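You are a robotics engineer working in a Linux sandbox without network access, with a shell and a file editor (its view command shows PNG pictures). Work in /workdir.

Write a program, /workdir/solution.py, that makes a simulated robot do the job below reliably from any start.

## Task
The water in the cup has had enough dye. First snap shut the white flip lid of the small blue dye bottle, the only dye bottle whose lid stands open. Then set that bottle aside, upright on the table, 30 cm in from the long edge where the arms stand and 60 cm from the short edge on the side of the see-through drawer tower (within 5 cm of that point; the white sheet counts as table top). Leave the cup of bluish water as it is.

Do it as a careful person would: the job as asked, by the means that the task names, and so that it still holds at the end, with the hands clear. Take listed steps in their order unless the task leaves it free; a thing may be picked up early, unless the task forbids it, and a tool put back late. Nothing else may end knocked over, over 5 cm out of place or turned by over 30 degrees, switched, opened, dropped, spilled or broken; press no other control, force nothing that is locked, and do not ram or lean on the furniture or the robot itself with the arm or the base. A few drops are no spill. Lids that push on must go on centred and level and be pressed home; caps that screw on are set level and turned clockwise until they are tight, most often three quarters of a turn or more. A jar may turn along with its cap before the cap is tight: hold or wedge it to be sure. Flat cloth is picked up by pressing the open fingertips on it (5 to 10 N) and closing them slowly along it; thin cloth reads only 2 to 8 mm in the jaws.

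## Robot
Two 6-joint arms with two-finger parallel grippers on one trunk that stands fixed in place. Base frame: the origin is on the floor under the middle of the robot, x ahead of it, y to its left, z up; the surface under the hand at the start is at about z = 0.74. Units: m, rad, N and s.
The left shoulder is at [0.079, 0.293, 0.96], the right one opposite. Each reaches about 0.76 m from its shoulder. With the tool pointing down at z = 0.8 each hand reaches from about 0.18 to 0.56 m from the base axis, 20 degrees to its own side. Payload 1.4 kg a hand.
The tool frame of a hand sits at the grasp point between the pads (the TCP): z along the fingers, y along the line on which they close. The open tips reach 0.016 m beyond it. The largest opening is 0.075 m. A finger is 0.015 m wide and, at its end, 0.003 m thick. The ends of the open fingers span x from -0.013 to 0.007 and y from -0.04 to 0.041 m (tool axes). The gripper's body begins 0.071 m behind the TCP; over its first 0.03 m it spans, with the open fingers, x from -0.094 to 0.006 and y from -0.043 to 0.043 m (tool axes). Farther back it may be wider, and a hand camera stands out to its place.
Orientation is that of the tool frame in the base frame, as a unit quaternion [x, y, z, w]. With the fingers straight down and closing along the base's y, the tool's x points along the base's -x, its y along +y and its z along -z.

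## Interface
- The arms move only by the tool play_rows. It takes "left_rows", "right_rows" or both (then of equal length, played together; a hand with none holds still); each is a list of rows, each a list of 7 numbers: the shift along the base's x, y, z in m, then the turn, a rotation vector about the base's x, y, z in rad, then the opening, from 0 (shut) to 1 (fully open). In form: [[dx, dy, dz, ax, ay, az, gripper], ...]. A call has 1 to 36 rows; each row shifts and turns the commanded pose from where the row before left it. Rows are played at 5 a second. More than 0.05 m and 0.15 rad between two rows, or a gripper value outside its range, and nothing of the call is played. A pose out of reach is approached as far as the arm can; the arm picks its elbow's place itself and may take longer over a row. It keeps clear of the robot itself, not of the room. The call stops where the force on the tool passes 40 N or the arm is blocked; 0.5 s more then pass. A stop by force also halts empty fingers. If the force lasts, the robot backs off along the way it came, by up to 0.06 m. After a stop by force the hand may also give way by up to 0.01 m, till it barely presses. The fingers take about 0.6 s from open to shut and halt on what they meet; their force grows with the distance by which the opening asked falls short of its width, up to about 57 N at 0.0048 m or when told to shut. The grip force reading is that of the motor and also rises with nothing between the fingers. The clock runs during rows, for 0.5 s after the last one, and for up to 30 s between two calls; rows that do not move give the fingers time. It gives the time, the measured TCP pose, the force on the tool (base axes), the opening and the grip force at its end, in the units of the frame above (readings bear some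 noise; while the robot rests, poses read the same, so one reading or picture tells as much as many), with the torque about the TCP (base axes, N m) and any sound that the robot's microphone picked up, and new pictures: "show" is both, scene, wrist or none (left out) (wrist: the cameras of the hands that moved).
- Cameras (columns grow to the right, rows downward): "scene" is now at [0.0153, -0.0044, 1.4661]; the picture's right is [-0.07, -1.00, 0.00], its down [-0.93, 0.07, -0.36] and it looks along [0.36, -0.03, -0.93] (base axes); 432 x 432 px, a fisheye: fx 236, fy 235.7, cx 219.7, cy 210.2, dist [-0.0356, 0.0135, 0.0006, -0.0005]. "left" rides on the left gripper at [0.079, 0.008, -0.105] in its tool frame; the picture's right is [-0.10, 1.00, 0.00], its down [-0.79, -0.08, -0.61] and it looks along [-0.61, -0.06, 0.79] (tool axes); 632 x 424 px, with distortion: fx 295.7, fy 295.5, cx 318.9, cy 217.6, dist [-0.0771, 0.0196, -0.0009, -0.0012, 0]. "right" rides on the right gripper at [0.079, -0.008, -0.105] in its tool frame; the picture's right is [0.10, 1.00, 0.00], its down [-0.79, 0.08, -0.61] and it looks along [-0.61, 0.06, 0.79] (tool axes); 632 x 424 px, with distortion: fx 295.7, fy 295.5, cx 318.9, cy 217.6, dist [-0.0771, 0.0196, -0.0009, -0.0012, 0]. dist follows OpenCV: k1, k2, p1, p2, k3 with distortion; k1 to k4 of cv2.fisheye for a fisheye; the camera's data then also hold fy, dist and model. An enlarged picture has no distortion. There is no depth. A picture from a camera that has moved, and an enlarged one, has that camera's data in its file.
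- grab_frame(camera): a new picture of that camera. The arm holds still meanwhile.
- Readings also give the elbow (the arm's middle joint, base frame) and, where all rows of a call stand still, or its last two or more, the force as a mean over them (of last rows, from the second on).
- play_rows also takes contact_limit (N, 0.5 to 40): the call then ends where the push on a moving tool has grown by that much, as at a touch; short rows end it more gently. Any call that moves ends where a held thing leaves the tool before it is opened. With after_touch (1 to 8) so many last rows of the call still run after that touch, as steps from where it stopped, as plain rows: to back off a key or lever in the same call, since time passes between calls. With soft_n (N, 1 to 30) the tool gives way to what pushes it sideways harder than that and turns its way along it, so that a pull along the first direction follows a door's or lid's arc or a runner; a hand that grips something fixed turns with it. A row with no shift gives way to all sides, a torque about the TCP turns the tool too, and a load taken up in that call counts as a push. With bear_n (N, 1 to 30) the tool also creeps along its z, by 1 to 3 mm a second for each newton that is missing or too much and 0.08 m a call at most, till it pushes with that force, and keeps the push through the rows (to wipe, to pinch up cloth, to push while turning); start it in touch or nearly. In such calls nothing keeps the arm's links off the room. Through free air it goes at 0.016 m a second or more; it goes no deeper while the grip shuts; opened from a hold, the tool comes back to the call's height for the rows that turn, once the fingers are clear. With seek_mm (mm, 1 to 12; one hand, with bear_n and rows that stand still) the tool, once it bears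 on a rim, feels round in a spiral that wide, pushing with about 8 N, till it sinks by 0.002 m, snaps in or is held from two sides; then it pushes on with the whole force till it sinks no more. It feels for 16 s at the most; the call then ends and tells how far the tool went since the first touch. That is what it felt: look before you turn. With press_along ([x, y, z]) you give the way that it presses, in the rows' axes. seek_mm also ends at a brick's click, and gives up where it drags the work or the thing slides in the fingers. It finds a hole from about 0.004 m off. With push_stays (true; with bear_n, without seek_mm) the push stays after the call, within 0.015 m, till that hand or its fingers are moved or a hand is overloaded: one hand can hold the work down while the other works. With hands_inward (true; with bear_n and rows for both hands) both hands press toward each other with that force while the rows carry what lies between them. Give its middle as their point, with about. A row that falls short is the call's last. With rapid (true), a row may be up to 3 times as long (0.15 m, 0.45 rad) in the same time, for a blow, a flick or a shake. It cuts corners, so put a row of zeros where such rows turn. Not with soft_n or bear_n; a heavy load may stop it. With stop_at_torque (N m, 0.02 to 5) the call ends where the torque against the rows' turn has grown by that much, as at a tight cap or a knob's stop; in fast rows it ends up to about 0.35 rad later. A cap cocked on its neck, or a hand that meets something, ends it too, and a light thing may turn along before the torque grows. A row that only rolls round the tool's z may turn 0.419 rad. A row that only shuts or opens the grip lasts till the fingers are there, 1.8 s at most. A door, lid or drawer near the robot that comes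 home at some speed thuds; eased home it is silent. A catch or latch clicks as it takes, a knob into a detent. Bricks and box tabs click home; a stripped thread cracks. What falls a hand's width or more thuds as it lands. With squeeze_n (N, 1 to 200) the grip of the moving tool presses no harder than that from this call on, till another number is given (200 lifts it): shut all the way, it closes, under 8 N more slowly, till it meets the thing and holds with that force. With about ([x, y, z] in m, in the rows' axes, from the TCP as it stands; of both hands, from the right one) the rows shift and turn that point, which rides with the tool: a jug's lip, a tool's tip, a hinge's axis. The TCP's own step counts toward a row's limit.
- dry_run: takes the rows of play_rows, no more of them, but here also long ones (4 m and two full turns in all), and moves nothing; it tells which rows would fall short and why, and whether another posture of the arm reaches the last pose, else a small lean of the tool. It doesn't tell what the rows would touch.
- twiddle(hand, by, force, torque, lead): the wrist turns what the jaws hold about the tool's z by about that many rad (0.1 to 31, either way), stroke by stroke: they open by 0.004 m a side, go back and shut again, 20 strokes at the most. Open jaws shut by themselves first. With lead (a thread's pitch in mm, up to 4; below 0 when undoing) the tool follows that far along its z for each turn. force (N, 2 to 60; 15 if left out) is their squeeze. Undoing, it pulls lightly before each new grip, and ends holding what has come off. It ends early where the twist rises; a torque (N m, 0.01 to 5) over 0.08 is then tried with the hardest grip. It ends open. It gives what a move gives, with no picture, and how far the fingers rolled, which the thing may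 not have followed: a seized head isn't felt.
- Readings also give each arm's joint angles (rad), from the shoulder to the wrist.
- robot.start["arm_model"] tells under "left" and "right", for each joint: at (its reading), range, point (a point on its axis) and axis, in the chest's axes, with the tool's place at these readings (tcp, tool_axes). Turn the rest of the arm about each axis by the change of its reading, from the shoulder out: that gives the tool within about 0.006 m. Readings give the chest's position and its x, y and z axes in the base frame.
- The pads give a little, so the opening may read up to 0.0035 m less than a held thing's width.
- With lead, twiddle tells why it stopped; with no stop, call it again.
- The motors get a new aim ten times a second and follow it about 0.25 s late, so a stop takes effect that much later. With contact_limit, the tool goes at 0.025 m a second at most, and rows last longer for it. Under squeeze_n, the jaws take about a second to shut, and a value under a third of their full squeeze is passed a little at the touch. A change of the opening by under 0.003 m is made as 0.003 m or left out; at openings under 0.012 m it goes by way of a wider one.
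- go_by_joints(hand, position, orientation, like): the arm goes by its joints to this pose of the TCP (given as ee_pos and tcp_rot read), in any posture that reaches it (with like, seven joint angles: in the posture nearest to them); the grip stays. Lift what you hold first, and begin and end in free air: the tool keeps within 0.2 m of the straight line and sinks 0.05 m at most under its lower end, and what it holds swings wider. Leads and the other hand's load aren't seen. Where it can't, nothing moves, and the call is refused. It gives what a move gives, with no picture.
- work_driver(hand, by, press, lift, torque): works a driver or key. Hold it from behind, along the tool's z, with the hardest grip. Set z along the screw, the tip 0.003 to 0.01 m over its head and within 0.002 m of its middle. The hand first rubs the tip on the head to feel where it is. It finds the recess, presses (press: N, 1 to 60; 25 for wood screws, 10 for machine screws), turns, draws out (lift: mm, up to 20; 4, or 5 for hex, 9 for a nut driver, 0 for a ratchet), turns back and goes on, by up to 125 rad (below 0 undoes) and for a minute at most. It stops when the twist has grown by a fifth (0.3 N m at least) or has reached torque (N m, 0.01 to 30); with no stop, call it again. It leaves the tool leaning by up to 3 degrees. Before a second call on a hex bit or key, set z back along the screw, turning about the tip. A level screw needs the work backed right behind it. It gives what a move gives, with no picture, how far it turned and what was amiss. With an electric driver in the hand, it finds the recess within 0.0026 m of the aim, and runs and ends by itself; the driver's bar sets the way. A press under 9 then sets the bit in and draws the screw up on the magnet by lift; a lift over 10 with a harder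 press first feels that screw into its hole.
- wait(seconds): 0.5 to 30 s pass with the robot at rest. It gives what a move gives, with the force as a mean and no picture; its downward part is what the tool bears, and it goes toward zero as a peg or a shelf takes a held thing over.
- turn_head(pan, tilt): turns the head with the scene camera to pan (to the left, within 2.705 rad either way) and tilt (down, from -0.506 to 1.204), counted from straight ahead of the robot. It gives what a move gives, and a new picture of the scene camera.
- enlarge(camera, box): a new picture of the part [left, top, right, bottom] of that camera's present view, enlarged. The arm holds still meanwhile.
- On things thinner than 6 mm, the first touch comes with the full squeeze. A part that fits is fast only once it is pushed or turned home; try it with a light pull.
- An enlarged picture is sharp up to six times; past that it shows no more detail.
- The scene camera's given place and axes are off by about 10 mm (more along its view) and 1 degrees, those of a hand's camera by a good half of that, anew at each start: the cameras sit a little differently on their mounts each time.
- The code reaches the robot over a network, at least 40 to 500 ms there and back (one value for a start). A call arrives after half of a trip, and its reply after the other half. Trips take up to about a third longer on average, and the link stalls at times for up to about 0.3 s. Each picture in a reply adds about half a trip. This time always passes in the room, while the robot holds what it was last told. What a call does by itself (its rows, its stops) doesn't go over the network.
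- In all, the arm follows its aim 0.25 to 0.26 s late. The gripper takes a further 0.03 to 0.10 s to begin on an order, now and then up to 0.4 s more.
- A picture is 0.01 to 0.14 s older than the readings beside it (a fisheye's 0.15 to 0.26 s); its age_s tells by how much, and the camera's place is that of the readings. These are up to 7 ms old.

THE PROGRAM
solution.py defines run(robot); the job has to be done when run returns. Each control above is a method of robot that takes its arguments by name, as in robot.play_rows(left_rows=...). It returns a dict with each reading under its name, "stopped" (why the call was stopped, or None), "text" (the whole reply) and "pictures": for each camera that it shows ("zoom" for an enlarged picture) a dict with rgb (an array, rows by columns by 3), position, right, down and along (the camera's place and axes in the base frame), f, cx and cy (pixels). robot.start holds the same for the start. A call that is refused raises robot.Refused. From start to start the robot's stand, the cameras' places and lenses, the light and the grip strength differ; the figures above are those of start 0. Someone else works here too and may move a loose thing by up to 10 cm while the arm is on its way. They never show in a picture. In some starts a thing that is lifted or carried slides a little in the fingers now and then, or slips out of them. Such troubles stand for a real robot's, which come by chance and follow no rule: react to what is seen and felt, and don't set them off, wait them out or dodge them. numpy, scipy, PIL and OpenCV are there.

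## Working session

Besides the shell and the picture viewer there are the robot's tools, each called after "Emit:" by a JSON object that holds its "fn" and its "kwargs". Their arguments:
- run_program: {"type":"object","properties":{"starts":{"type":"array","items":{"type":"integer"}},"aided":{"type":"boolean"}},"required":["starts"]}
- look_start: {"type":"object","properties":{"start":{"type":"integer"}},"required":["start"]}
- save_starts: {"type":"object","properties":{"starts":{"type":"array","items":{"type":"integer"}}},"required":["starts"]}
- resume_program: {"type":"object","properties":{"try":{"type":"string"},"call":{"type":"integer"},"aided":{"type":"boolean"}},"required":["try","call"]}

Start 0 reads:
time: 0.0
left_ee_pos: [0.3596, 0.1642, 0.9497]
left_tcp_rot: [0.0, 1.0, -0.006, 0.003]
left_contact_force: [-0.2, 0.0, 0.0]
left_wrist_torque: [0.02, 0.04, -0.01]
left_grip_width: 0.0749
left_grip_force: 0.0
left_joint angles: [0.374, 0.37, 0.0, 1.504, 1.257, 1.562, 0.372]
left_elbow: [0.1667, 0.2578, 1.2061]
right_ee_pos: [0.2633, -0.066, 0.9791]
right_tcp_rot: [-0.001, 1.0, 0.005, -0.001]
right_contact_force: [-1.2, 0.1, -0.2]
right_wrist_torque: [0.04, -0.03, 0.0]
right_grip_width: 0.0749
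right_grip_force: 0.1
right_joint angles: [0.754, 0.257, 0.0, 1.538, 1.34, 1.562, 0.752]
right_elbow: [0.123, -0.2401, 1.215]
chest position: [-0.0002, -0.0001, 0.96]
chest axes: [[1.0, 0.0, 0.0], [0.0, 1.0, 0.0], [0.0, 0.0, 1.0]]
head pan, tilt: [-0.072, 1.201]
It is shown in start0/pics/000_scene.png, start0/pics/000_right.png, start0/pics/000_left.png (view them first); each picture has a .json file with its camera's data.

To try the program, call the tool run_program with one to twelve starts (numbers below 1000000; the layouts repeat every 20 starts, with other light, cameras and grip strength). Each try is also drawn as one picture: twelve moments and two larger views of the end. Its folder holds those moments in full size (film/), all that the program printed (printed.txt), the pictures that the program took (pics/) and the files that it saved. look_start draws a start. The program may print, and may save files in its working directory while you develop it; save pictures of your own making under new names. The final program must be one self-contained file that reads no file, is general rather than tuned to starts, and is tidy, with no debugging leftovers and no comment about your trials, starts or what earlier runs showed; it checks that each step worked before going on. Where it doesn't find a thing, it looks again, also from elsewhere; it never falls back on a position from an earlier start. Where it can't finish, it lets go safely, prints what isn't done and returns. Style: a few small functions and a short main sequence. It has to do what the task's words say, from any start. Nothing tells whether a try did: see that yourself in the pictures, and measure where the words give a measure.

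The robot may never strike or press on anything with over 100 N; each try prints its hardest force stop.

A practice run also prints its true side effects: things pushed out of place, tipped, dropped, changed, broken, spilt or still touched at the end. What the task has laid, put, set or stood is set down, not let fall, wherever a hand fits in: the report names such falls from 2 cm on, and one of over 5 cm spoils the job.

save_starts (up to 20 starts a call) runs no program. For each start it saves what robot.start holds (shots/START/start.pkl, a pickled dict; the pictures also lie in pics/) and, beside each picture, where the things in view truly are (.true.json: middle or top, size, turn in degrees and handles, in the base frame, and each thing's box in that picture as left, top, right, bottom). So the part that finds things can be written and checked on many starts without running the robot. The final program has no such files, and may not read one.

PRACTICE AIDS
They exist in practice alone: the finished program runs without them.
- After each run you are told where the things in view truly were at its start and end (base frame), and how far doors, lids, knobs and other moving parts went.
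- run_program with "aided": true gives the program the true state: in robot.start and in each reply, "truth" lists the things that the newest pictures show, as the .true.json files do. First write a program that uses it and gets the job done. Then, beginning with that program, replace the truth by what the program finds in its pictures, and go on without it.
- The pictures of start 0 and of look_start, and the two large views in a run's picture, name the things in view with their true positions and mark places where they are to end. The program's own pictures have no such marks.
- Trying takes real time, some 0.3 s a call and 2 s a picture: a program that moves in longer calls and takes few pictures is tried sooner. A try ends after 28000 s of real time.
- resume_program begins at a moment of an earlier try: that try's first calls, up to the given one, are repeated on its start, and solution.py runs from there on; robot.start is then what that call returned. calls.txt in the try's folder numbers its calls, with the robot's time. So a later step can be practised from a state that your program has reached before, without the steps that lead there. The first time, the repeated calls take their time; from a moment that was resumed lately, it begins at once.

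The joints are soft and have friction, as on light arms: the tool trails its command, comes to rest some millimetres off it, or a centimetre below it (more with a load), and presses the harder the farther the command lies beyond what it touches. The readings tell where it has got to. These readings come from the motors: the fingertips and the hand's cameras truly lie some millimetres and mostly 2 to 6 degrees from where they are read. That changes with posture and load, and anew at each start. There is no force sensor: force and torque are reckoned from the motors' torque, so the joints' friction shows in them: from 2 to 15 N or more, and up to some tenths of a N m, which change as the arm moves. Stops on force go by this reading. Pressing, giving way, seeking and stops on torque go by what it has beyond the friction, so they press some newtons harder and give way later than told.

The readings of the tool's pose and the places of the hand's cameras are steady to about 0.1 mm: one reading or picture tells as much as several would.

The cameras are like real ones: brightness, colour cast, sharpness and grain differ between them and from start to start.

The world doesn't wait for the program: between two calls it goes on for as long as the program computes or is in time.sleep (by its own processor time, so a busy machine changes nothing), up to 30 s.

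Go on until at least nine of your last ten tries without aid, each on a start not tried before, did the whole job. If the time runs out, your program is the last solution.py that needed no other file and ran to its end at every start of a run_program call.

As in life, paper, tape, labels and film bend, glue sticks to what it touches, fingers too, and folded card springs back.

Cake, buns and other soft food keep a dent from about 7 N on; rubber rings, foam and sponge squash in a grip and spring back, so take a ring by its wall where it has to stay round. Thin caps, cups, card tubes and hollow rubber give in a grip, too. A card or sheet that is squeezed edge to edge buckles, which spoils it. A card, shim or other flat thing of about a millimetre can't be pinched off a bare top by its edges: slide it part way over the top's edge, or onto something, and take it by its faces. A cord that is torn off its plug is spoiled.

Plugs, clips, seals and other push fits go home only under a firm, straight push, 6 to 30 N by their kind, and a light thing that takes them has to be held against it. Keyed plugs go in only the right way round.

```bash
cd /workdir; ls -laR . | head -50; cat start0/pics/*.json; nproc; free -g; python3 -V; python3 -c "import cv2, scipy, numpy; print(cv2.__version__, scipy.__version__, numpy.__version__)"
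```

```text
.:
total 16
drwxr-xr-x  4 agent agent 4096 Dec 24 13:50 .
drwxr-xr-x 22 root  root  4096 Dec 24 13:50 ..
drwxr-xr-x  2 agent agent 4096 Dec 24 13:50 pics
drwxr-xr-x  3 agent agent 4096 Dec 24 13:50 start0

./pics:
total 8
drwxr-xr-x 2 agent agent 4096 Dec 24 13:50 .
drwxr-xr-x 4 agent agent 4096 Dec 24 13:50 ..

./start0:
total 12
drwxr-xr-x 3 agent agent 4096 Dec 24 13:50 .
drwxr-xr-x 4 agent agent 4096 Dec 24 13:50 ..
drwxr-xr-x 2 agent agent 4096 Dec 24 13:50 pics

./start0/pics:
total 1036
drwxr-xr-x 2 agent agent   4096 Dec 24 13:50 .
drwxr-xr-x 3 agent agent   4096 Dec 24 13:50 ..
-rw-r--r-- 1 agent agent    275 Jan  1  1970 000_left.json
-rw-r--r-- 1 agent agent 354735 Jan  1  1970 000_left.png
-rw-r--r-- 1 agent agent    277 Jan  1  1970 000_right.json
-rw-r--r-- 1 agent agent 394800 Jan  1  1970 000_right.png
-rw-r--r-- 1 agent agent    276 Jan  1  1970 000_scene.json
-rw-r--r-- 1 agent agent 283109 Jan  1  1970 000_scene.png
{"position": [0.2791, 0.1733, 1.0545], "right": [0.0994, 0.995, -0.01], "down": [0.7832, -0.072, 0.6177], "along": [0.6138, -0.0693, -0.7864], "f": 295.7, "cx": 318.9, "cy": 217.6, "fy": 295.5, "dist": [-0.0771, 0.0196, -0.0009, -0.0012, 0], "model": "radial", "age_s": 0.14}{"position": [0.1848, -0.0741, 1.0836], "right": [-0.0976, 0.9952, 0.0111], "down": [0.7886, 0.0706, 0.6107], "along": [0.607, 0.0683, -0.7917], "f": 295.7, "cx": 318.9, "cy": 217.6, "fy": 295.5, "dist": [-0.0771, 0.0196, -0.0009, -0.0012, 0], "model": "radial", "age_s": 0.12}{"position": [0.0153, -0.0044, 1.4661], "right": [-0.0709, -0.9975, 0.0], "down": [-0.9297, 0.0661, -0.3624], "along": [0.3614, -0.0257, -0.932], "f": 236.0, "cx": 219.7, "cy": 210.2, "fy": 235.7, "dist": [-0.0356, 0.0135, 0.0006, -0.0005], "model": "fisheye", "age_s": 0.202}2
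               total        used        free      shared  buff/cache   available
Mem:               3           0           3           0           0           3
Swap:              0           0           0
Python 3.13.15
4.12.0 1.16.1 2.3.5
```

View /workdir/start0/pics/000_scene.png

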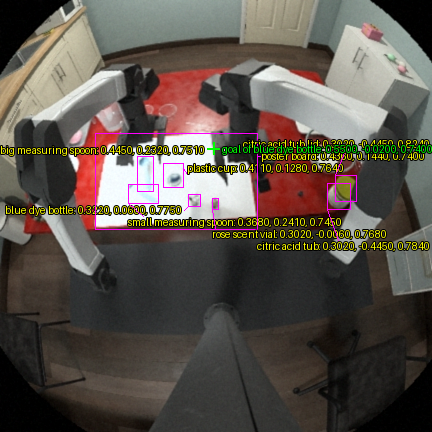

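View /workdir/start0/pics/000_right.png

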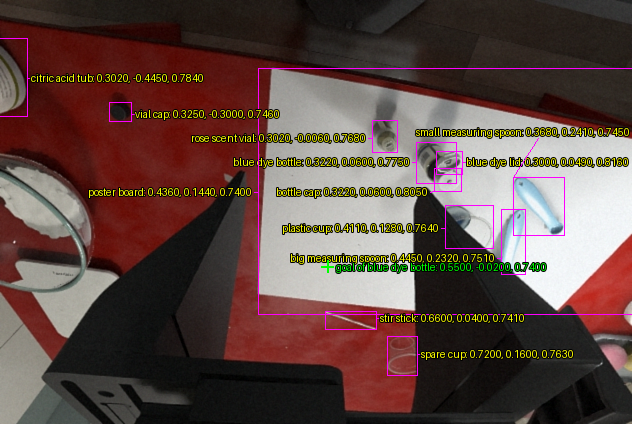

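View /workdir/start0/pics/000_left.png

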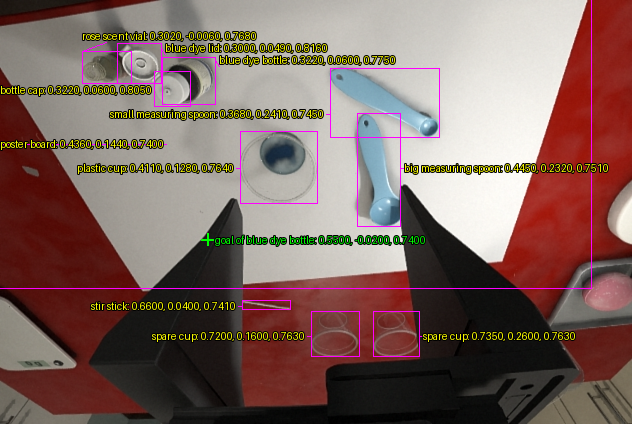

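Emit:
{"fn": "save_starts", "kwargs": {"starts": [0,1,2,3,4,5,6,7,8,9,10,11,12,13,14,15,16,17,18,19]}}

```text
shots/0: start.pkl, pics/000_scene.true.json, pics/000_right.true.json, pics/000_left.true.json
shots/1: start.pkl, pics/000_scene.true.json, pics/000_right.true.json, pics/000_left.true.json
shots/2: start.pkl, pics/000_scene.true.json, pics/000_right.true.json, pics/000_left.true.json
shots/3: start.pkl, pics/000_scene.true.json, pics/000_right.true.json, pics/000_left.true.json
shots/4: start.pkl, pics/000_scene.true.json, pics/000_right.true.json, pics/000_left.true.json
shots/5: start.pkl, pics/000_scene.true.json, pics/000_right.true.json, pics/000_left.true.json
shots/6: start.pkl, pics/000_scene.true.json, pics/000_right.true.json, pics/000_left.true.json
shots/7: start.pkl, pics/000_scene.true.json, pics/000_right.true.json, pics/000_left.true.json
shots/8: start.pkl, pics/000_scene.true.json, pics/000_right.true.json, pics/000_left.true.json
shots/9: start.pkl, pics/000_scene.true.json, pics/000_right.true.json, pics/000_left.true.json
shots/10: start.pkl, pics/000_scene.true.json, pics/000_right.true.json, pics/000_left.true.json
shots/11: start.pkl, pics/000_scene.true.json, pics/000_right.true.json, pics/000_left.true.json
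shots/12: start.pkl, pics/000_scene.true.json, pics/000_right.true.json, pics/000_left.true.json
shots/13: start.pkl, pics/000_scene.true.json, pics/000_right.true.json, pics/000_left.true.json
shots/14: start.pkl, pics/000_scene.true.json, pics/000_right.true.json, pics/000_left.true.json
shots/15: start.pkl, pics/000_scene.true.json, pics/000_right.true.json, pics/000_left.true.json
shots/16: start.pkl, pics/000_scene.true.json, pics/000_right.true.json, pics/000_left.true.json
shots/17: start.pkl, pics/000_scene.true.json, pics/000_right.true.json, pics/000_left.true.json
shots/18: start.pkl, pics/000_scene.true.json, pics/000_right.true.json, pics/000_left.true.json
shots/19: start.pkl, pics/000_scene.true.json, pics/000_right.true.json, pics/000_left.true.json
```

Emit:
{"fn": "look_start", "kwargs": {"start": 1}}

```text
time: 0.0
left_ee_pos: [0.3163, 0.1054, 0.9498]
left_tcp_rot: [0.002, 1.0, -0.005, 0.001]
left_contact_force: [0.3, 0.1, -0.2]
left_wrist_torque: [-0.04, -0.03, 0.0]
left_grip_width: 0.075
left_grip_force: 0.1
left_joint angles: [0.572, 0.326, 0.0, 1.564, 1.244, 1.564, 0.571]
left_elbow: [0.1479, 0.2431, 1.2101]
right_ee_pos: [0.3124, -0.1137, 0.9962]
right_tcp_rot: [-0.002, 1.0, 0.003, -0.001]
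right_contact_force: [-1.0, -0.1, -0.6]
right_wrist_torque: [0.05, -0.02, -0.03]
right_grip_width: 0.075
right_grip_force: 0.0
right_joint angles: [0.559, 0.304, 0.0, 1.408, 1.428, 1.566, 0.555]
right_elbow: [0.1441, -0.2479, 1.212]
chest position: [-0.0001, -0.0, 0.9601]
chest axes: [[1.0, 0.0, 0.0], [0.0, 1.0, 0.0], [0.0, 0.0, 1.0]]
head pan, tilt: [0.307, 1.201]
pictures: runs/002_start1/pics/000_scene.png, runs/002_start1/pics/000_right.png, runs/002_start1/pics/000_left.png
```

```bash
cd /workdir; ls shots/0 shots/0/pics; cat shots/0/pics/000_scene.true.json; echo; cat shots/0/pics/000_left.true.json; echo; python3 -c "
import pickle
d=pickle.load(open('shots/0/start.pkl','rb'))
for k,v in d.items():
    if k=='pictures':
        for c,p in v.items(): print(c,{a:(b.shape if a=='rgb' else b) for a,b in p.items()})
    else: print(k,':',v)
"
```

```text
shots/0:
pics
start.pkl

shots/0/pics:
000_left.json
000_left.png
000_left.true.json
000_right.json
000_right.png
000_right.true.json
000_scene.json
000_scene.png
000_scene.true.json
{"time_s": 0.0, "things": [{"name": "blue dye lid", "centre": [0.3, 0.049, 0.816], "handles": [[0.29, 0.043, 0.822]], "moves": "turns", "axis": [0.47, -0.88, 0.0], "pivot": [0.311, 0.054, 0.813], "now": 150.0, "shut_open": [0.0, 165.0]}, {"name": "blue dye bottle", "centre": [0.322, 0.06, 0.775], "size": [0.031, 0.031, 0.068], "yaw": 118.0, "tilt": 0, "foot_top_z": [0.741, 0.809], "box": [188, 194, 200, 206]}, {"name": "table middle", "top": [0.54, 0.145, 0.74], "size": [0.52, 0.52], "yaw": 90.0}, {"name": "bottle cap", "centre": [0.322, 0.06, 0.805], "size": [0.023, 0.023, 0.014], "yaw": 118.0, "tilt": 0, "foot_top_z": [0.799, 0.812]}, {"name": "plastic cup", "centre": [0.411, 0.128, 0.764], "size": [0.069, 0.069, 0.047], "yaw": 90.0,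 "tilt": 1, "foot_top_z": [0.74, 0.788], "box": [163, 163, 183, 187]}, {"name": "small measuring spoon", "centre": [0.368, 0.241, 0.745], "size": [0.126, 0.023, 0.01], "yaw": 58.0, "tilt": 0, "foot_top_z": [0.74, 0.751], "box": [128, 184, 158, 203]}, {"name": "poster board", "centre": [0.436, 0.144, 0.74], "corners": [[0.259, 0.424, 0.74], [0.258, -0.134, 0.74], [0.614, -0.135, 0.74], [0.614, 0.423, 0.74]], "top_z": 0.74, "own_corners": [[0.614, -0.135, 0.74], [0.614, 0.423, 0.74], [0.259, 0.424, 0.74], [0.258, -0.134, 0.74]], "lies_open": 1.0, "box": [95, 133, 257, 229]}, {"name": "rose scent vial", "centre": [0.302, -0.006, 0.768], "size": [0.021, 0.021, 0.056], "yaw": 115.0, "tilt": 0, "foot_top_z": [0.741, 0.796], "box": [212, 198, 218, 209]}, {"name": "big measuring spoon", "centre": [0.445, 0.232, 0.751], "size": [0.136, 0.041, 0.022], "yaw": 12.0, "tilt": 0, "foot_top_z": [0.74, 0.762], "box": [137, 156, 153, 191]}, {"name": "vial cap", "centre": [0.325, -0.3, 0.746], "size": [0.018, 0.018, 0.012], "yaw": 90.0, "tilt": 0, "foot_top_z": [0.74, 0.752]}, {"name": "stir stick", "centre": [0.66, 0.04, 0.741], "size": [0.11, 0.002, 0.002], "yaw": -110.0, "tilt": 0, "foot_top_z": [0.74, 0.742]}, {"name": "citric acid tub lid", "centre": [0.302, -0.445, 0.824], "size": [0.089, 0.088, 0.014], "yaw": 100.0, "tilt": 0, "foot_top_z": [0.817, 0.831], "box": [335, 175, 356, 201]}, {"name": "spare cup", "centre": [0.72, 0.16, 0.763], "size": [0.069, 0.069, 0.047], "yaw": 90.0, "tilt": 0, "foot_top_z": [0.74, 0.787]}, {"name": "citric acid tub", "centre": [0.302, -0.445, 0.784], "size": [0.082, 0.082, 0.088], "yaw": 100.0, "tilt": 0, "foot_top_z": [0.74, 0.828], "box": [327, 183, 350, 209]}, {"name": "spare cup", "centre": [0.735, 0.26, 0.763], "size": [0.069, 0.069, 0.047], "yaw":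 90.0, "tilt": 0, "foot_top_z": [0.74, 0.787]}]}
{"time_s": 0.0, "things": [{"name": "blue dye lid", "centre": [0.3, 0.049, 0.816], "handles": [[0.29, 0.043, 0.822]], "moves": "turns", "axis": [0.47, -0.88, 0.0], "pivot": [0.311, 0.054, 0.813], "now": 150.0, "shut_open": [0.0, 165.0], "box": [117, 43, 161, 83]}, {"name": "blue dye bottle", "centre": [0.322, 0.06, 0.775], "size": [0.031, 0.031, 0.068], "yaw": 118.0, "tilt": 0, "foot_top_z": [0.741, 0.809], "box": [162, 57, 215, 104]}, {"name": "table middle", "top": [0.54, 0.145, 0.74], "size": [0.52, 0.52], "yaw": 90.0}, {"name": "bottle cap", "centre": [0.322, 0.06, 0.805], "size": [0.023, 0.023, 0.014], "yaw": 118.0, "tilt": 0, "foot_top_z": [0.799, 0.812], "box": [154, 71, 190, 106]}, {"name": "plastic cup", "centre": [0.411, 0.128, 0.764], "size": [0.069, 0.069, 0.047], "yaw": 90.0, "tilt": 1, "foot_top_z": [0.74, 0.788], "box": [240, 131, 317, 203]}, {"name": "small measuring spoon", "centre": [0.368, 0.241, 0.745], "size": [0.126, 0.023, 0.01], "yaw": 58.0, "tilt": 0, "foot_top_z": [0.74, 0.751], "box": [330, 68, 439, 137]}, {"name": "poster board", "centre": [0.436, 0.144, 0.74], "corners": [[0.259, 0.424, 0.74], [0.258, -0.134, 0.74], [0.614, -0.135, 0.74], [0.614, 0.423, 0.74]], "top_z": 0.74, "own_corners": [[0.614, -0.135, 0.74], [0.614, 0.423, 0.74], [0.259, 0.424, 0.74], [0.258, -0.134, 0.74]], "lies_open": 1.0, "box": [-10, -1, 591, 288]}, {"name": "rose scent vial", "centre": [0.302, -0.006, 0.768], "size": [0.021, 0.021, 0.056], "yaw": 115.0, "tilt": 0, "foot_top_z": [0.741, 0.796], "box": [82, 51, 131, 83]}, {"name": "big measuring spoon", "centre": [0.445, 0.232, 0.751], "size": [0.136, 0.041, 0.022], "yaw": 12.0, "tilt": 0, "foot_top_z": [0.74, 0.762], "box": [357, 113, 400, 226]}, {"name": "vial cap",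 "centre": [0.325, -0.3, 0.746], "size": [0.018, 0.018, 0.012], "yaw": 90.0, "tilt": 0, "foot_top_z": [0.74, 0.752]}, {"name": "stir stick", "centre": [0.66, 0.04, 0.741], "size": [0.11, 0.002, 0.002], "yaw": -110.0, "tilt": 0, "foot_top_z": [0.74, 0.742], "box": [242, 300, 290, 309]}, {"name": "citric acid tub lid", "centre": [0.302, -0.445, 0.824], "size": [0.089, 0.088, 0.014], "yaw": 100.0, "tilt": 0, "foot_top_z": [0.817, 0.831]}, {"name": "spare cup", "centre": [0.72, 0.16, 0.763], "size": [0.069, 0.069, 0.047], "yaw": 90.0, "tilt": 0, "foot_top_z": [0.74, 0.787], "box": [311, 311, 359, 356]}, {"name": "citric acid tub", "centre": [0.302, -0.445, 0.784], "size": [0.082, 0.082, 0.088], "yaw": 100.0, "tilt": 0, "foot_top_z": [0.74, 0.828]}, {"name": "spare cup", "centre": [0.735, 0.26, 0.763], "size": [0.069, 0.069, 0.047], "yaw": 90.0, "tilt": 0, "foot_top_z": [0.74, 0.787], "box": [373, 311, 419, 356]}]}
stopped : None
text : time: 0.0
left_ee_pos: [0.3596, 0.1642, 0.9497]
left_tcp_rot: [0.0, 1.0, -0.006, 0.003]
left_contact_force: [-0.2, 0.0, 0.0]
left_wrist_torque: [0.02, 0.04, -0.01]
left_grip_width: 0.0749
left_grip_force: 0.0
left_joint angles: [0.374, 0.37, 0.0, 1.504, 1.257, 1.562, 0.372]
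left_elbow: [0.1667, 0.2578, 1.2061]
right_ee_pos: [0.2633, -0.066, 0.9791]
right_tcp_rot: [-0.001, 1.0, 0.005, -0.001]
right_contact_force: [-1.2, 0.1, -0.2]
right_wrist_torque: [0.04, -0.03, 0.0]
right_grip_width: 0.0749
right_grip_force: 0.1
right_joint angles: [0.754, 0.257, 0.0, 1.538, 1.34, 1.562, 0.752]
right_elbow: [0.123, -0.2401, 1.215]
chest position: [-0.0002, -0.0001, 0.96]
chest axes: [[1.0, 0.0, 0.0], [0.0, 1.0, 0.0], [0.0, 0.0, 1.0]]
head pan, tilt: [-0.072, 1.201]
time : 0.0
left_ee_pos : [0.3596, 0.1642, 0.9497]
left_tcp_rot : [0.0, 1.0, -0.006, 0.003]
left_contact_force : [-0.2, 0.0, 0.0]
left_wrist_torque : [0.02, 0.04, -0.01]
left_grip_width : 0.0749
left_grip_force : 0.0
left_joint angles : [0.374, 0.37, 0.0, 1.504, 1.257, 1.562, 0.372]
left_elbow : [0.1667, 0.2578, 1.2061]
right_ee_pos : [0.2633, -0.066, 0.9791]
right_tcp_rot : [-0.001, 1.0, 0.005, -0.001]
right_contact_force : [-1.2, 0.1, -0.2]
right_wrist_torque : [0.04, -0.03, 0.0]
right_grip_width : 0.0749
right_grip_force : 0.1
right_joint angles : [0.754, 0.257, 0.0, 1.538, 1.34, 1.562, 0.752]
right_elbow : [0.123, -0.2401, 1.215]
chest position : [-0.0002, -0.0001, 0.96]
chest axes : [[1.0, 0.0, 0.0], [0.0, 1.0, 0.0], [0.0, 0.0, 1.0]]
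head pan, tilt : [-0.072, 1.201]
scene {'position': array([ 0.0153, -0.0044,  1.4661]), 'right': array([-0.0709, -0.9975,  0.    ]), 'down': array([-0.9297,  0.0661, -0.3624]), 'along': array([ 0.3614, -0.0257, -0.932 ]), 'f': 236.0, 'cx': 219.7, 'cy': 210.2, 'fy': 235.7, 'dist': array([-0.0356,  0.0135,  0.0006, -0.0005]), 'model': 'fisheye', 'age_s': 0.202, 'rgb': (432, 432, 3)}
right {'position': array([ 0.1848, -0.0741,  1.0836]), 'right': array([-0.0976,  0.9952,  0.0111]), 'down': array([0.7886, 0.0706, 0.6107]), 'along': array([ 0.607 ,  0.0683, -0.7917]), 'f': 295.7, 'cx': 318.9, 'cy': 217.6, 'fy': 295.5, 'dist': array([-0.0771,  0.0196, -0.0009, -0.0012,  0.    ]), 'model': 'radial', 'age_s': 0.12, 'rgb': (424, 632, 3)}
left {'position': array([0.2791, 0.1733, 1.0545]), 'right': array([ 0.0994,  0.995 , -0.01  ]), 'down': array([ 0.7832, -0.072 ,  0.6177]), 'along': array([ 0.6138, -0.0693, -0.7864]), 'f': 295.7, 'cx': 318.9, 'cy': 217.6, 'fy': 295.5, 'dist': array([-0.0771,  0.0196, -0.0009, -0.0012,  0.    ]), 'model': 'radial', 'age_s': 0.14, 'rgb': (424, 632, 3)}
arm_model : {'left': {'at': [0.37315, 0.36949, 0.0, 1.50482, 1.25699, 1.56259, 0.37245], 'range': [[-2.58309, 3.01942], [-1.53589, 2.05949], [0.0, 0.0], [0.03491, 3.05433], [-1.53589, 1.53589], [0.03491, 3.10669], [-2.05949, 2.05949]], 'point': [[0.06, 0.3, -0.0409], [0.0786, 0.2927, 0.0], [0.0786, 0.2927, 0.0], [0.1674, 0.2579, 0.2462], [0.4018, 0.1662, 0.2302], [0.4393, 0.1515, 0.1566], [0.4028, 0.1655, 0.1209]], 'axis': [[0.0, 0.0, -1.0], [0.3645, 0.9312, 0.0], [0.0, 0.0, 0.0], [0.3645, 0.9312, 0.0], [0.3645, 0.9312, 0.0], [0.9312, -0.3645, 0.0103], [-0.0067, 0.0114, 0.9999]], 'slides': [False, False, False, False, False, False, False], 'tcp': [0.3596, 0.1641, -0.0103], 'tool_axes': [[-1.0, 0.0006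, -0.0067], [0.0007, 0.9999, -0.0113], [0.0067, -0.0114, -0.9999]]}, 'right': {'at': [0.75381, 0.25674, 0.0, 1.53833, 1.34076, 1.56207, 0.75294], 'range': [[-2.58309, 3.01942], [-1.53589, 2.05949], [0.0, 0.0], [0.03491, 3.05433], [-1.53589, 1.53589], [0.03491, 3.10669], [-2.05949, 2.05949]], 'point': [[0.06, -0.3, -0.0409], [0.0746, -0.2863, 0.0], [0.0746, -0.2863, 0.0], [0.1235, -0.2404, 0.2553], [0.3073, -0.0678, 0.2593], [0.3364, -0.0405, 0.1855], [0.3076, -0.0672, 0.15]], 'axis': [[0.0, 0.0, 1.0], [-0.6844, 0.7291, 0.0], [0.0, 0.0, 0.0], [-0.6844, 0.7291, 0.0], [-0.6844, 0.7291, 0.0], [-0.7291, -0.6844, -0.0055], [-0.0019, 0.0102, -0.9999]], 'slides': [False, False, False, False, False, False, False], 'tcp': [0.2633, -0.0659, 0.0191], 'tool_axes': [[-1.0, -0.0009, 0.0019], [-0.0009, 0.9999, 0.0102], [-0.0019, 0.0102, -0.9999]]}}
```

View /workdir/runs/002_start1/pics/000_scene.png

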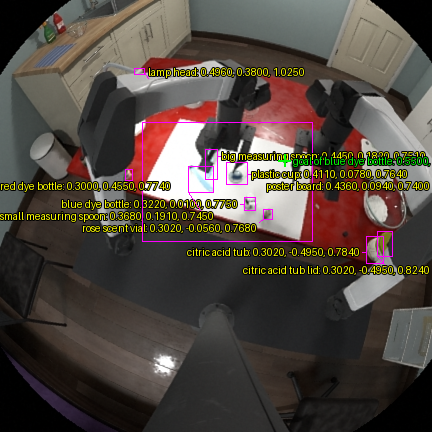

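```bash
cd /workdir; python3 -c "
import json,pickle
allt={}
for s in range(20):
    th={}
    for c in ['scene','left','right']:
        for t in json.load(open(f'shots/{s}/pics/000_{c}.true.json'))['things']:
            k=t['name']
            th.setdefault(k,t)
            allt.setdefault(k,(s,t))
    d=pickle.load(open(f'shots/{s}/start.pkl','rb'))
    b=th.get('blue dye bottle',{});l=th.get('blue dye lid',{})
    print(s,'bot',b.get('centre'),b.get('yaw'),b.get('size'),'lid',l.get('now'),l.get('axis'),'cup',th.get('plastic cup',{}).get('centre'),'vial',th.get('rose scent vial',{}).get('centre'),'tab',th.get('table middle',{}).get('top'),th.get('table middle',{}).get('yaw'),'post',th.get('poster board',{}).get('centre'), d['head pan, tilt'])
for k,v in allt.items(): print(k,v)
"
```

```text
0 bot [0.322, 0.06, 0.775] 118.0 [0.031, 0.031, 0.068] lid 150.0 [0.47, -0.88, 0.0] cup [0.411, 0.128, 0.764] vial [0.302, -0.006, 0.768] tab [0.54, 0.145, 0.74] 90.0 post [0.436, 0.144, 0.74] [-0.072, 1.201]
1 bot [0.322, 0.01, 0.775] 118.0 [0.031, 0.031, 0.068] lid 150.0 [0.47, -0.88, 0.0] cup [0.411, 0.078, 0.764] vial [0.302, -0.056, 0.768] tab [0.54, 0.095, 0.74] 90.0 post [0.436, 0.094, 0.74] [0.307, 1.201]
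2 bot [0.372, 0.06, 0.775] 118.0 [0.031, 0.031, 0.068] lid 150.0 [0.47, -0.88, 0.0] cup [0.461, 0.128, 0.764] vial [0.352, -0.006, 0.768] tab [0.59, 0.145, 0.74] 90.0 post [0.486, 0.144, 0.74] [0.25, 0.958]
3 bot [0.322, 0.06, 0.775] 118.0 [0.031, 0.031, 0.068] lid 150.0 [0.47, -0.88, 0.0] cup [0.411, 0.128, 0.764] vial [0.302, -0.006, 0.768] tab [0.54, 0.145, 0.74] 90.0 post [0.436, 0.144, 0.74] [0.15, 1.201]
4 bot [0.322, 0.01, 0.775] 118.0 [0.031, 0.031, 0.068] lid 150.0 [0.47, -0.88, 0.0] cup [0.411, 0.078, 0.764] vial [0.302, -0.055, 0.768] tab [0.54, 0.095, 0.74] 90.0 post [0.436, 0.095, 0.74] [0.651, 1.107]
5 bot [0.372, 0.06, 0.775] 118.0 [0.031, 0.031, 0.068] lid 150.0 [0.47, -0.88, 0.0] cup [0.461, 0.128, 0.764] vial [0.352, -0.006, 0.768] tab [0.59, 0.145, 0.74] 90.0 post [0.486, 0.144, 0.74] [0.264, 0.682]
6 bot [0.322, 0.01, 0.775] 118.0 [0.031, 0.031, 0.068] lid 150.0 [0.47, -0.88, 0.0] cup [0.411, 0.078, 0.764] vial [0.302, -0.056, 0.768] tab [0.54, 0.095, 0.74] 90.0 post [0.436, 0.094, 0.74] [0.405, 1.096]
7 bot [0.372, 0.06, 0.775] 118.0 [0.031, 0.031, 0.068] lid 150.0 [0.47, -0.88, 0.0] cup [0.461, 0.128, 0.764] vial [0.352, -0.005, 0.768] tab [0.59, 0.145, 0.74] 90.0 post [0.486, 0.145, 0.74] [0.166, 1.201]
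8 bot [0.372, 0.06, 0.775] 118.0 [0.031, 0.031, 0.068] lid 150.0 [0.47, -0.88, 0.0] cup [0.461, 0.128, 0.764] vial [0.352, -0.005, 0.768] tab [0.59, 0.145, 0.74] 90.0 post [0.486, 0.145, 0.74] [-0.248, 1.201]
9 bot [0.372, 0.06, 0.775] 118.0 [0.031, 0.031, 0.068] lid 150.0 [0.47, -0.88, 0.0] cup [0.461, 0.128, 0.764] vial [0.352, -0.006, 0.768] tab [0.59, 0.145, 0.74] 90.0 post [0.486, 0.144, 0.74] [-0.04, 0.991]
10 bot [0.372, 0.06, 0.775] 118.0 [0.031, 0.031, 0.068] lid 150.0 [0.47, -0.88, 0.0] cup [0.461, 0.128, 0.764] vial [0.352, -0.006, 0.768] tab [0.59, 0.145, 0.74] 90.0 post [0.486, 0.144, 0.74] [0.346, 1.187]
11 bot [0.372, 0.06, 0.775] 118.0 [0.031, 0.031, 0.068] lid 150.0 [0.47, -0.88, 0.0] cup [0.461, 0.128, 0.764] vial [0.352, -0.006, 0.768] tab [0.59, 0.145, 0.74] 90.0 post [0.486, 0.144, 0.74] [0.667, 1.141]
12 bot [0.372, 0.06, 0.775] 118.0 [0.031, 0.031, 0.068] lid 150.0 [0.47, -0.88, 0.0] cup [0.461, 0.128, 0.764] vial [0.352, -0.005, 0.768] tab [0.59, 0.145, 0.74] 90.0 post [0.486, 0.145, 0.74] [0.714, 0.785]
13 bot [0.372, 0.06, 0.775] 118.0 [0.031, 0.031, 0.068] lid 150.0 [0.47, -0.88, 0.0] cup [0.461, 0.128, 0.764] vial [0.352, -0.006, 0.768] tab [0.59, 0.145, 0.74] 90.0 post [0.486, 0.144, 0.74] [-0.026, 1.201]
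14 bot [0.372, 0.06, 0.775] 118.0 [0.031, 0.031, 0.068] lid 150.0 [0.47, -0.88, 0.0] cup [0.461, 0.128, 0.764] vial [0.352, -0.005, 0.768] tab [0.59, 0.145, 0.74] 90.0 post [0.486, 0.145, 0.74] [0.408, 1.201]
15 bot [0.372, 0.06, 0.775] 118.0 [0.031, 0.031, 0.068] lid 150.0 [0.47, -0.88, 0.0] cup [0.461, 0.128, 0.764] vial [0.352, -0.005, 0.768] tab [0.59, 0.145, 0.74] 90.0 post [0.486, 0.145, 0.74] [-0.044, 1.201]
16 bot [0.372, 0.06, 0.775] 118.0 [0.031, 0.031, 0.068] lid 150.0 [0.47, -0.88, 0.0] cup [0.461, 0.128, 0.764] vial [0.352, -0.006, 0.768] tab [0.59, 0.145, 0.74] 90.0 post [0.486, 0.144, 0.74] [0.354, 0.688]
17 bot [0.372, 0.06, 0.775] 118.0 [0.031, 0.031, 0.068] lid 150.0 [0.47, -0.88, 0.0] cup [0.461, 0.128, 0.764] vial [0.352, -0.006, 0.768] tab [0.59, 0.145, 0.74] 90.0 post [0.486, 0.144, 0.74] [0.422, 1.201]
18 bot [0.372, 0.06, 0.775] 118.0 [0.031, 0.031, 0.068] lid 150.0 [0.47, -0.88, 0.0] cup [0.461, 0.128, 0.764] vial [0.352, -0.006, 0.768] tab [0.59, 0.145, 0.74] 90.0 post [0.486, 0.144, 0.74] [0.164, 1.19]
19 bot [0.372, 0.06, 0.775] 118.0 [0.031, 0.031, 0.068] lid 150.0 [0.47, -0.88, 0.0] cup [0.461, 0.128, 0.764] vial [0.352, -0.006, 0.768] tab [0.59, 0.145, 0.74] 90.0 post [0.486, 0.144, 0.74] [0.417, 1.115]
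blue dye lid (0, {'name': 'blue dye lid', 'centre': [0.3, 0.049, 0.816], 'handles': [[0.29, 0.043, 0.822]], 'moves': 'turns', 'axis': [0.47, -0.88, 0.0], 'pivot': [0.311, 0.054, 0.813], 'now': 150.0, 'shut_open': [0.0, 165.0]})
blue dye bottle (0, {'name': 'blue dye bottle', 'centre': [0.322, 0.06, 0.775], 'size': [0.031, 0.031, 0.068], 'yaw': 118.0, 'tilt': 0, 'foot_top_z': [0.741, 0.809], 'box': [188, 194, 200, 206]})
table middle (0, {'name': 'table middle', 'top': [0.54, 0.145, 0.74], 'size': [0.52, 0.52], 'yaw': 90.0})
bottle cap (0, {'name': 'bottle cap', 'centre': [0.322, 0.06, 0.805], 'size': [0.023, 0.023, 0.014], 'yaw': 118.0, 'tilt': 0, 'foot_top_z': [0.799, 0.812]})
plastic cup (0, {'name': 'plastic cup', 'centre': [0.411, 0.128, 0.764], 'size': [0.069, 0.069, 0.047], 'yaw': 90.0, 'tilt': 1, 'foot_top_z': [0.74, 0.788], 'box': [163, 163, 183, 187]})
small measuring spoon (0, {'name': 'small measuring spoon', 'centre': [0.368, 0.241, 0.745], 'size': [0.126, 0.023, 0.01], 'yaw': 58.0, 'tilt': 0, 'foot_top_z': [0.74, 0.751], 'box': [128, 184, 158, 203]})
poster board (0, {'name': 'poster board', 'centre': [0.436, 0.144, 0.74], 'corners': [[0.259, 0.424, 0.74], [0.258, -0.134, 0.74], [0.614, -0.135, 0.74], [0.614, 0.423, 0.74]], 'top_z': 0.74, 'own_corners': [[0.614, -0.135, 0.74], [0.614, 0.423, 0.74], [0.259, 0.424, 0.74], [0.258, -0.134, 0.74]], 'lies_open': 1.0, 'box': [95, 133, 257, 229]})
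rose scent vial (0, {'name': 'rose scent vial', 'centre': [0.302, -0.006, 0.768], 'size': [0.021, 0.021, 0.056], 'yaw': 115.0, 'tilt': 0, 'foot_top_z': [0.741, 0.796], 'box': [212, 198, 218, 209]})
big measuring spoon (0, {'name': 'big measuring spoon', 'centre': [0.445, 0.232, 0.751], 'size': [0.136, 0.041, 0.022], 'yaw': 12.0, 'tilt': 0, 'foot_top_z': [0.74, 0.762], 'box': [137, 156, 153, 191]})
vial cap (0, {'name': 'vial cap', 'centre': [0.325, -0.3, 0.746], 'size': [0.018, 0.018, 0.012], 'yaw': 90.0, 'tilt': 0, 'foot_top_z': [0.74, 0.752]})
stir stick (0, {'name': 'stir stick', 'centre': [0.66, 0.04, 0.741], 'size': [0.11, 0.002, 0.002], 'yaw': -110.0, 'tilt': 0, 'foot_top_z': [0.74, 0.742]})
citric acid tub lid (0, {'name': 'citric acid tub lid', 'centre': [0.302, -0.445, 0.824], 'size': [0.089, 0.088, 0.014], 'yaw': 100.0, 'tilt': 0, 'foot_top_z': [0.817, 0.831], 'box': [335, 175, 356, 201]})
spare cup (0, {'name': 'spare cup', 'centre': [0.72, 0.16, 0.763], 'size': [0.069, 0.069, 0.047], 'yaw': 90.0, 'tilt': 0, 'foot_top_z': [0.74, 0.787]})
citric acid tub (0, {'name': 'citric acid tub', 'centre': [0.302, -0.445, 0.784], 'size': [0.082, 0.082, 0.088], 'yaw': 100.0, 'tilt': 0, 'foot_top_z': [0.74, 0.828], 'box': [327, 183, 350, 209]})
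lamp head (1, {'name': 'lamp head', 'centre': [0.496, 0.38, 1.025], 'moves': 'turns', 'axis': [0.99, -0.15, 0.0], 'pivot': [0.503, 0.423, 1.059], 'now': 0.2, 'shut_open': [0.0, 45.0], 'box': [134, 68, 144, 74]})
red dye bottle (1, {'name': 'red dye bottle', 'centre': [0.3, 0.455, 0.774], 'size': [0.031, 0.031, 0.068], 'yaw': 78.0, 'tilt': 0, 'foot_top_z': [0.74, 0.808], 'box': [125, 169, 132, 180]})
glass mixing bowl (2, {'name': 'glass mixing bowl', 'centre': [0.515, -0.435, 0.783], 'size': [0.2, 0.2, 0.086], 'yaw': 90.0, 'tilt': 0, 'foot_top_z': [0.74, 0.826], 'box': [345, 216, 388, 264]})
red dye lid (5, {'name': 'red dye lid', 'centre': [0.35, 0.505, 0.815], 'handles': [[0.363, 0.502, 0.816]], 'moves': 'turns', 'axis': [-0.21, -0.98, 0.0], 'pivot': [0.338, 0.508, 0.812], 'now': -0.0, 'shut_open': [0.0, 165.0]})
yellow dye lid (5, {'name': 'yellow dye lid', 'centre': [0.358, 0.557, 0.815], 'handles': [[0.371, 0.556, 0.816]], 'moves': 'turns', 'axis': [-0.05, -1.0, 0.0], 'pivot': [0.346, 0.558, 0.812], 'now': -0.0, 'shut_open': [0.0, 165.0]})
yellow dye bottle (15, {'name': 'yellow dye bottle', 'centre': [0.358, 0.557, 0.774], 'size': [0.031, 0.031, 0.068], 'yaw': 87.0, 'tilt': 0, 'foot_top_z': [0.74, 0.808], 'box': [68, 194, 80, 207]})
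baking soda tub lid (17, {'name': 'baking soda tub lid', 'centre': [0.358, -0.555, 0.824], 'size': [0.089, 0.088, 0.014], 'yaw': 110.0, 'tilt': 0, 'foot_top_z': [0.817, 0.831], 'box': [399, 237, 405, 252]})
```

```bash
cd /workdir; mkdir -p view; python3 -c "
import pickle,cv2,numpy as np
ims=[]
for s in range(20):
    d=pickle.load(open(f'shots/{s}/start.pkl','rb'))
    im=d['pictures']['scene']['rgb'].copy()
    cv2.putText(im,str(s),(5,25),0,0.9,(255,255,0),2)
    ims.append(im)
for k in range(2):
    g=np.vstack([np.hstack(ims[k*10+i*4:k*10+i*4+4]) for i in range(2)])
    cv2.imwrite(f'view/scenes{k}.png',g[...,::-1])
"
```

```text
(no output)
```

View /workdir/view/scenes0.png

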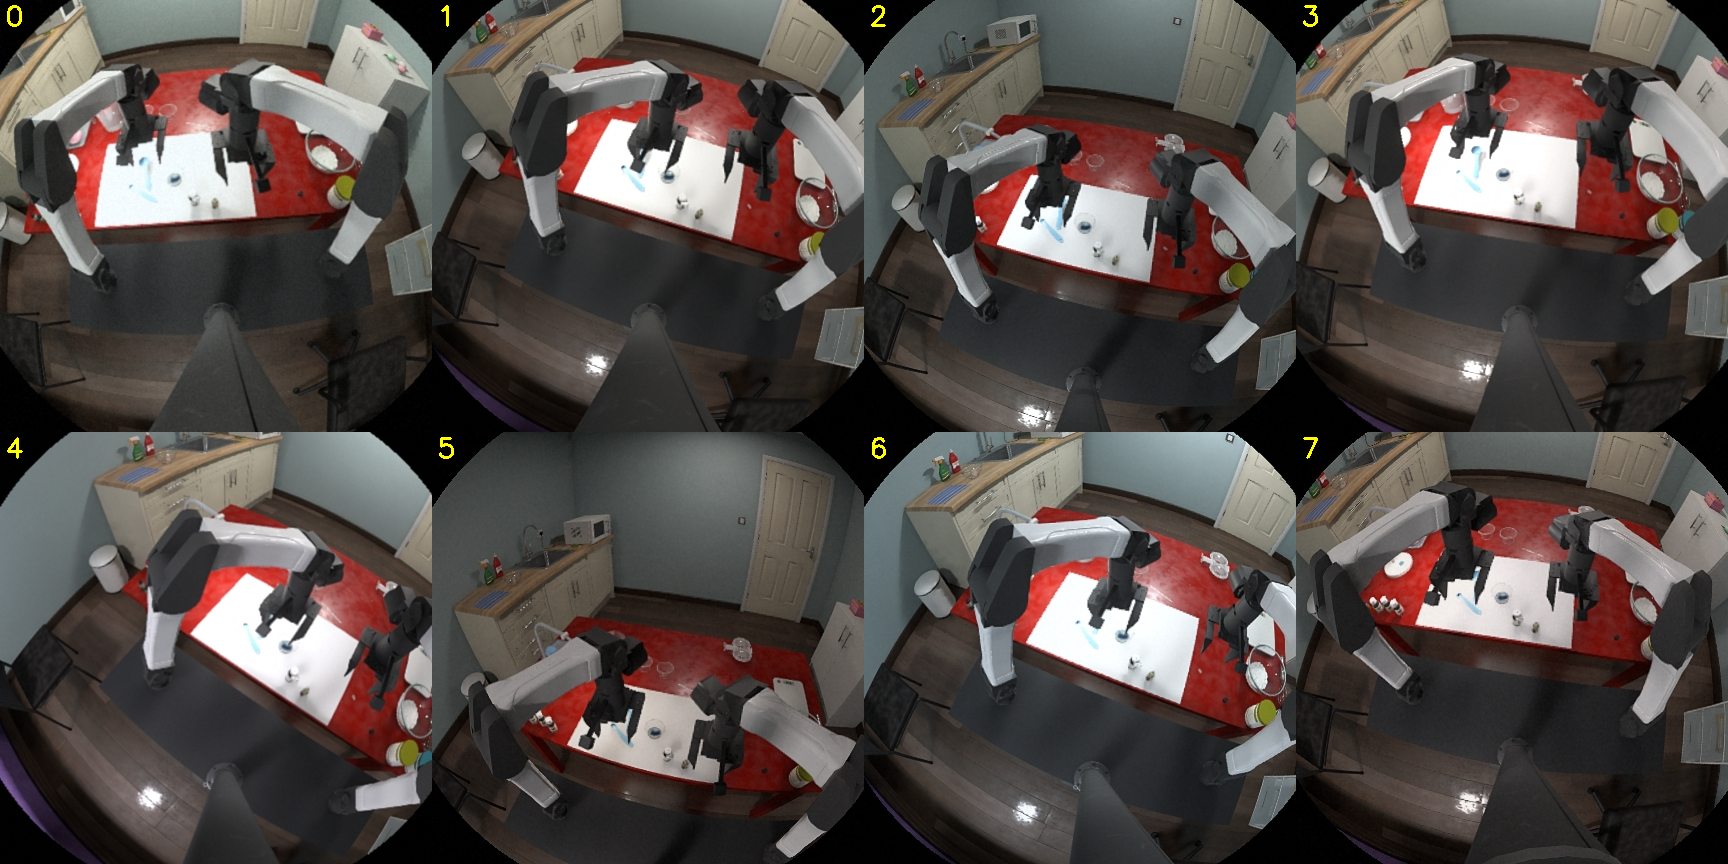

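View /workdir/view/scenes1.png

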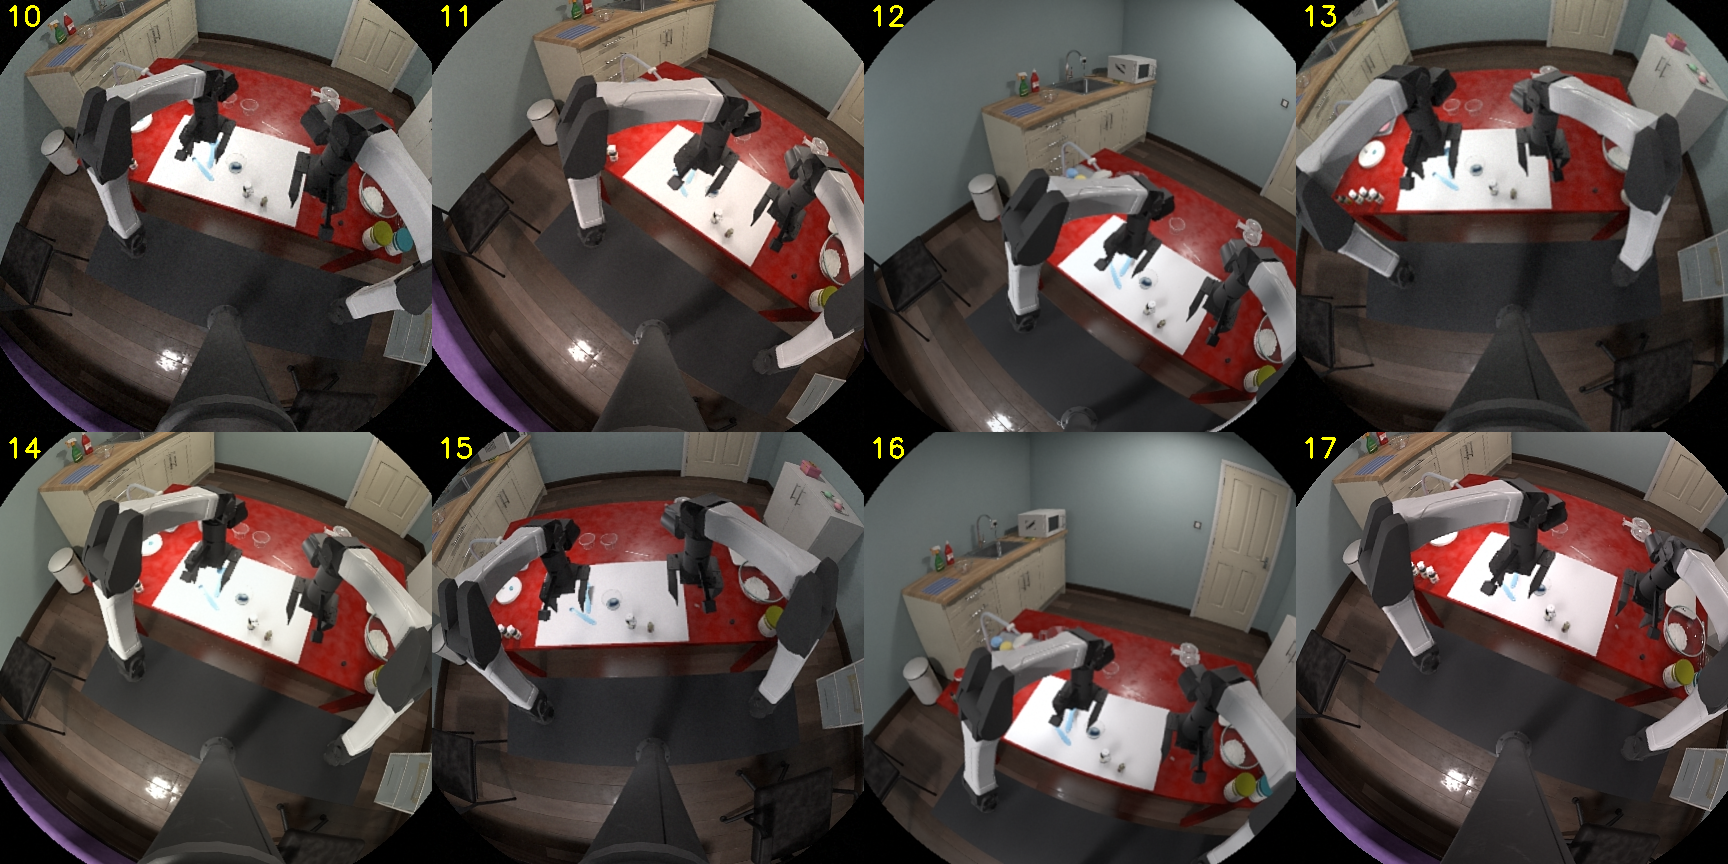

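```bash
cd /workdir; cat > solution.py <<'EOF'
import numpy as np, pickle
from scipy.spatial.transform import Rotation as Rot
def run(robot):
    st=robot.start
    print(st.keys())
    print(st['truth'])
    r=robot.enlarge(camera='left',box=[90,20,240,130])
    print({k:v for k,v in r['pictures']['zoom'].items() if k!='rgb'}, r['pictures']['zoom']['rgb'].shape)
    print(r['text'])
    print(r.keys())
    r=robot.enlarge(camera='right',box=[360,105,490,205])
    r=robot.enlarge(camera='scene',box=[160,160,240,230])
    print({k:v for k,v in r['pictures']['zoom'].items() if k!='rgb'}, r['pictures']['zoom']['rgb'].shape)
    r=robot.turn_head(pan=-0.6,tilt=1.1)
    print(r['text'])
    r=robot.play_rows(right_rows=[[0,-0.02,0,0,0,0,1]]*5, show='both')
    print(r['text'])
    print(r.get('truth'))
    r=robot.dry_run(right_rows=[[0.5,-0.02,0,0,0,0,1]])
    print(r)
    r=robot.dry_run(right_rows=[[0.1,-0.02,0,0,0,0,1]])
    print(r)
EOF
```

```text
(no output)
```

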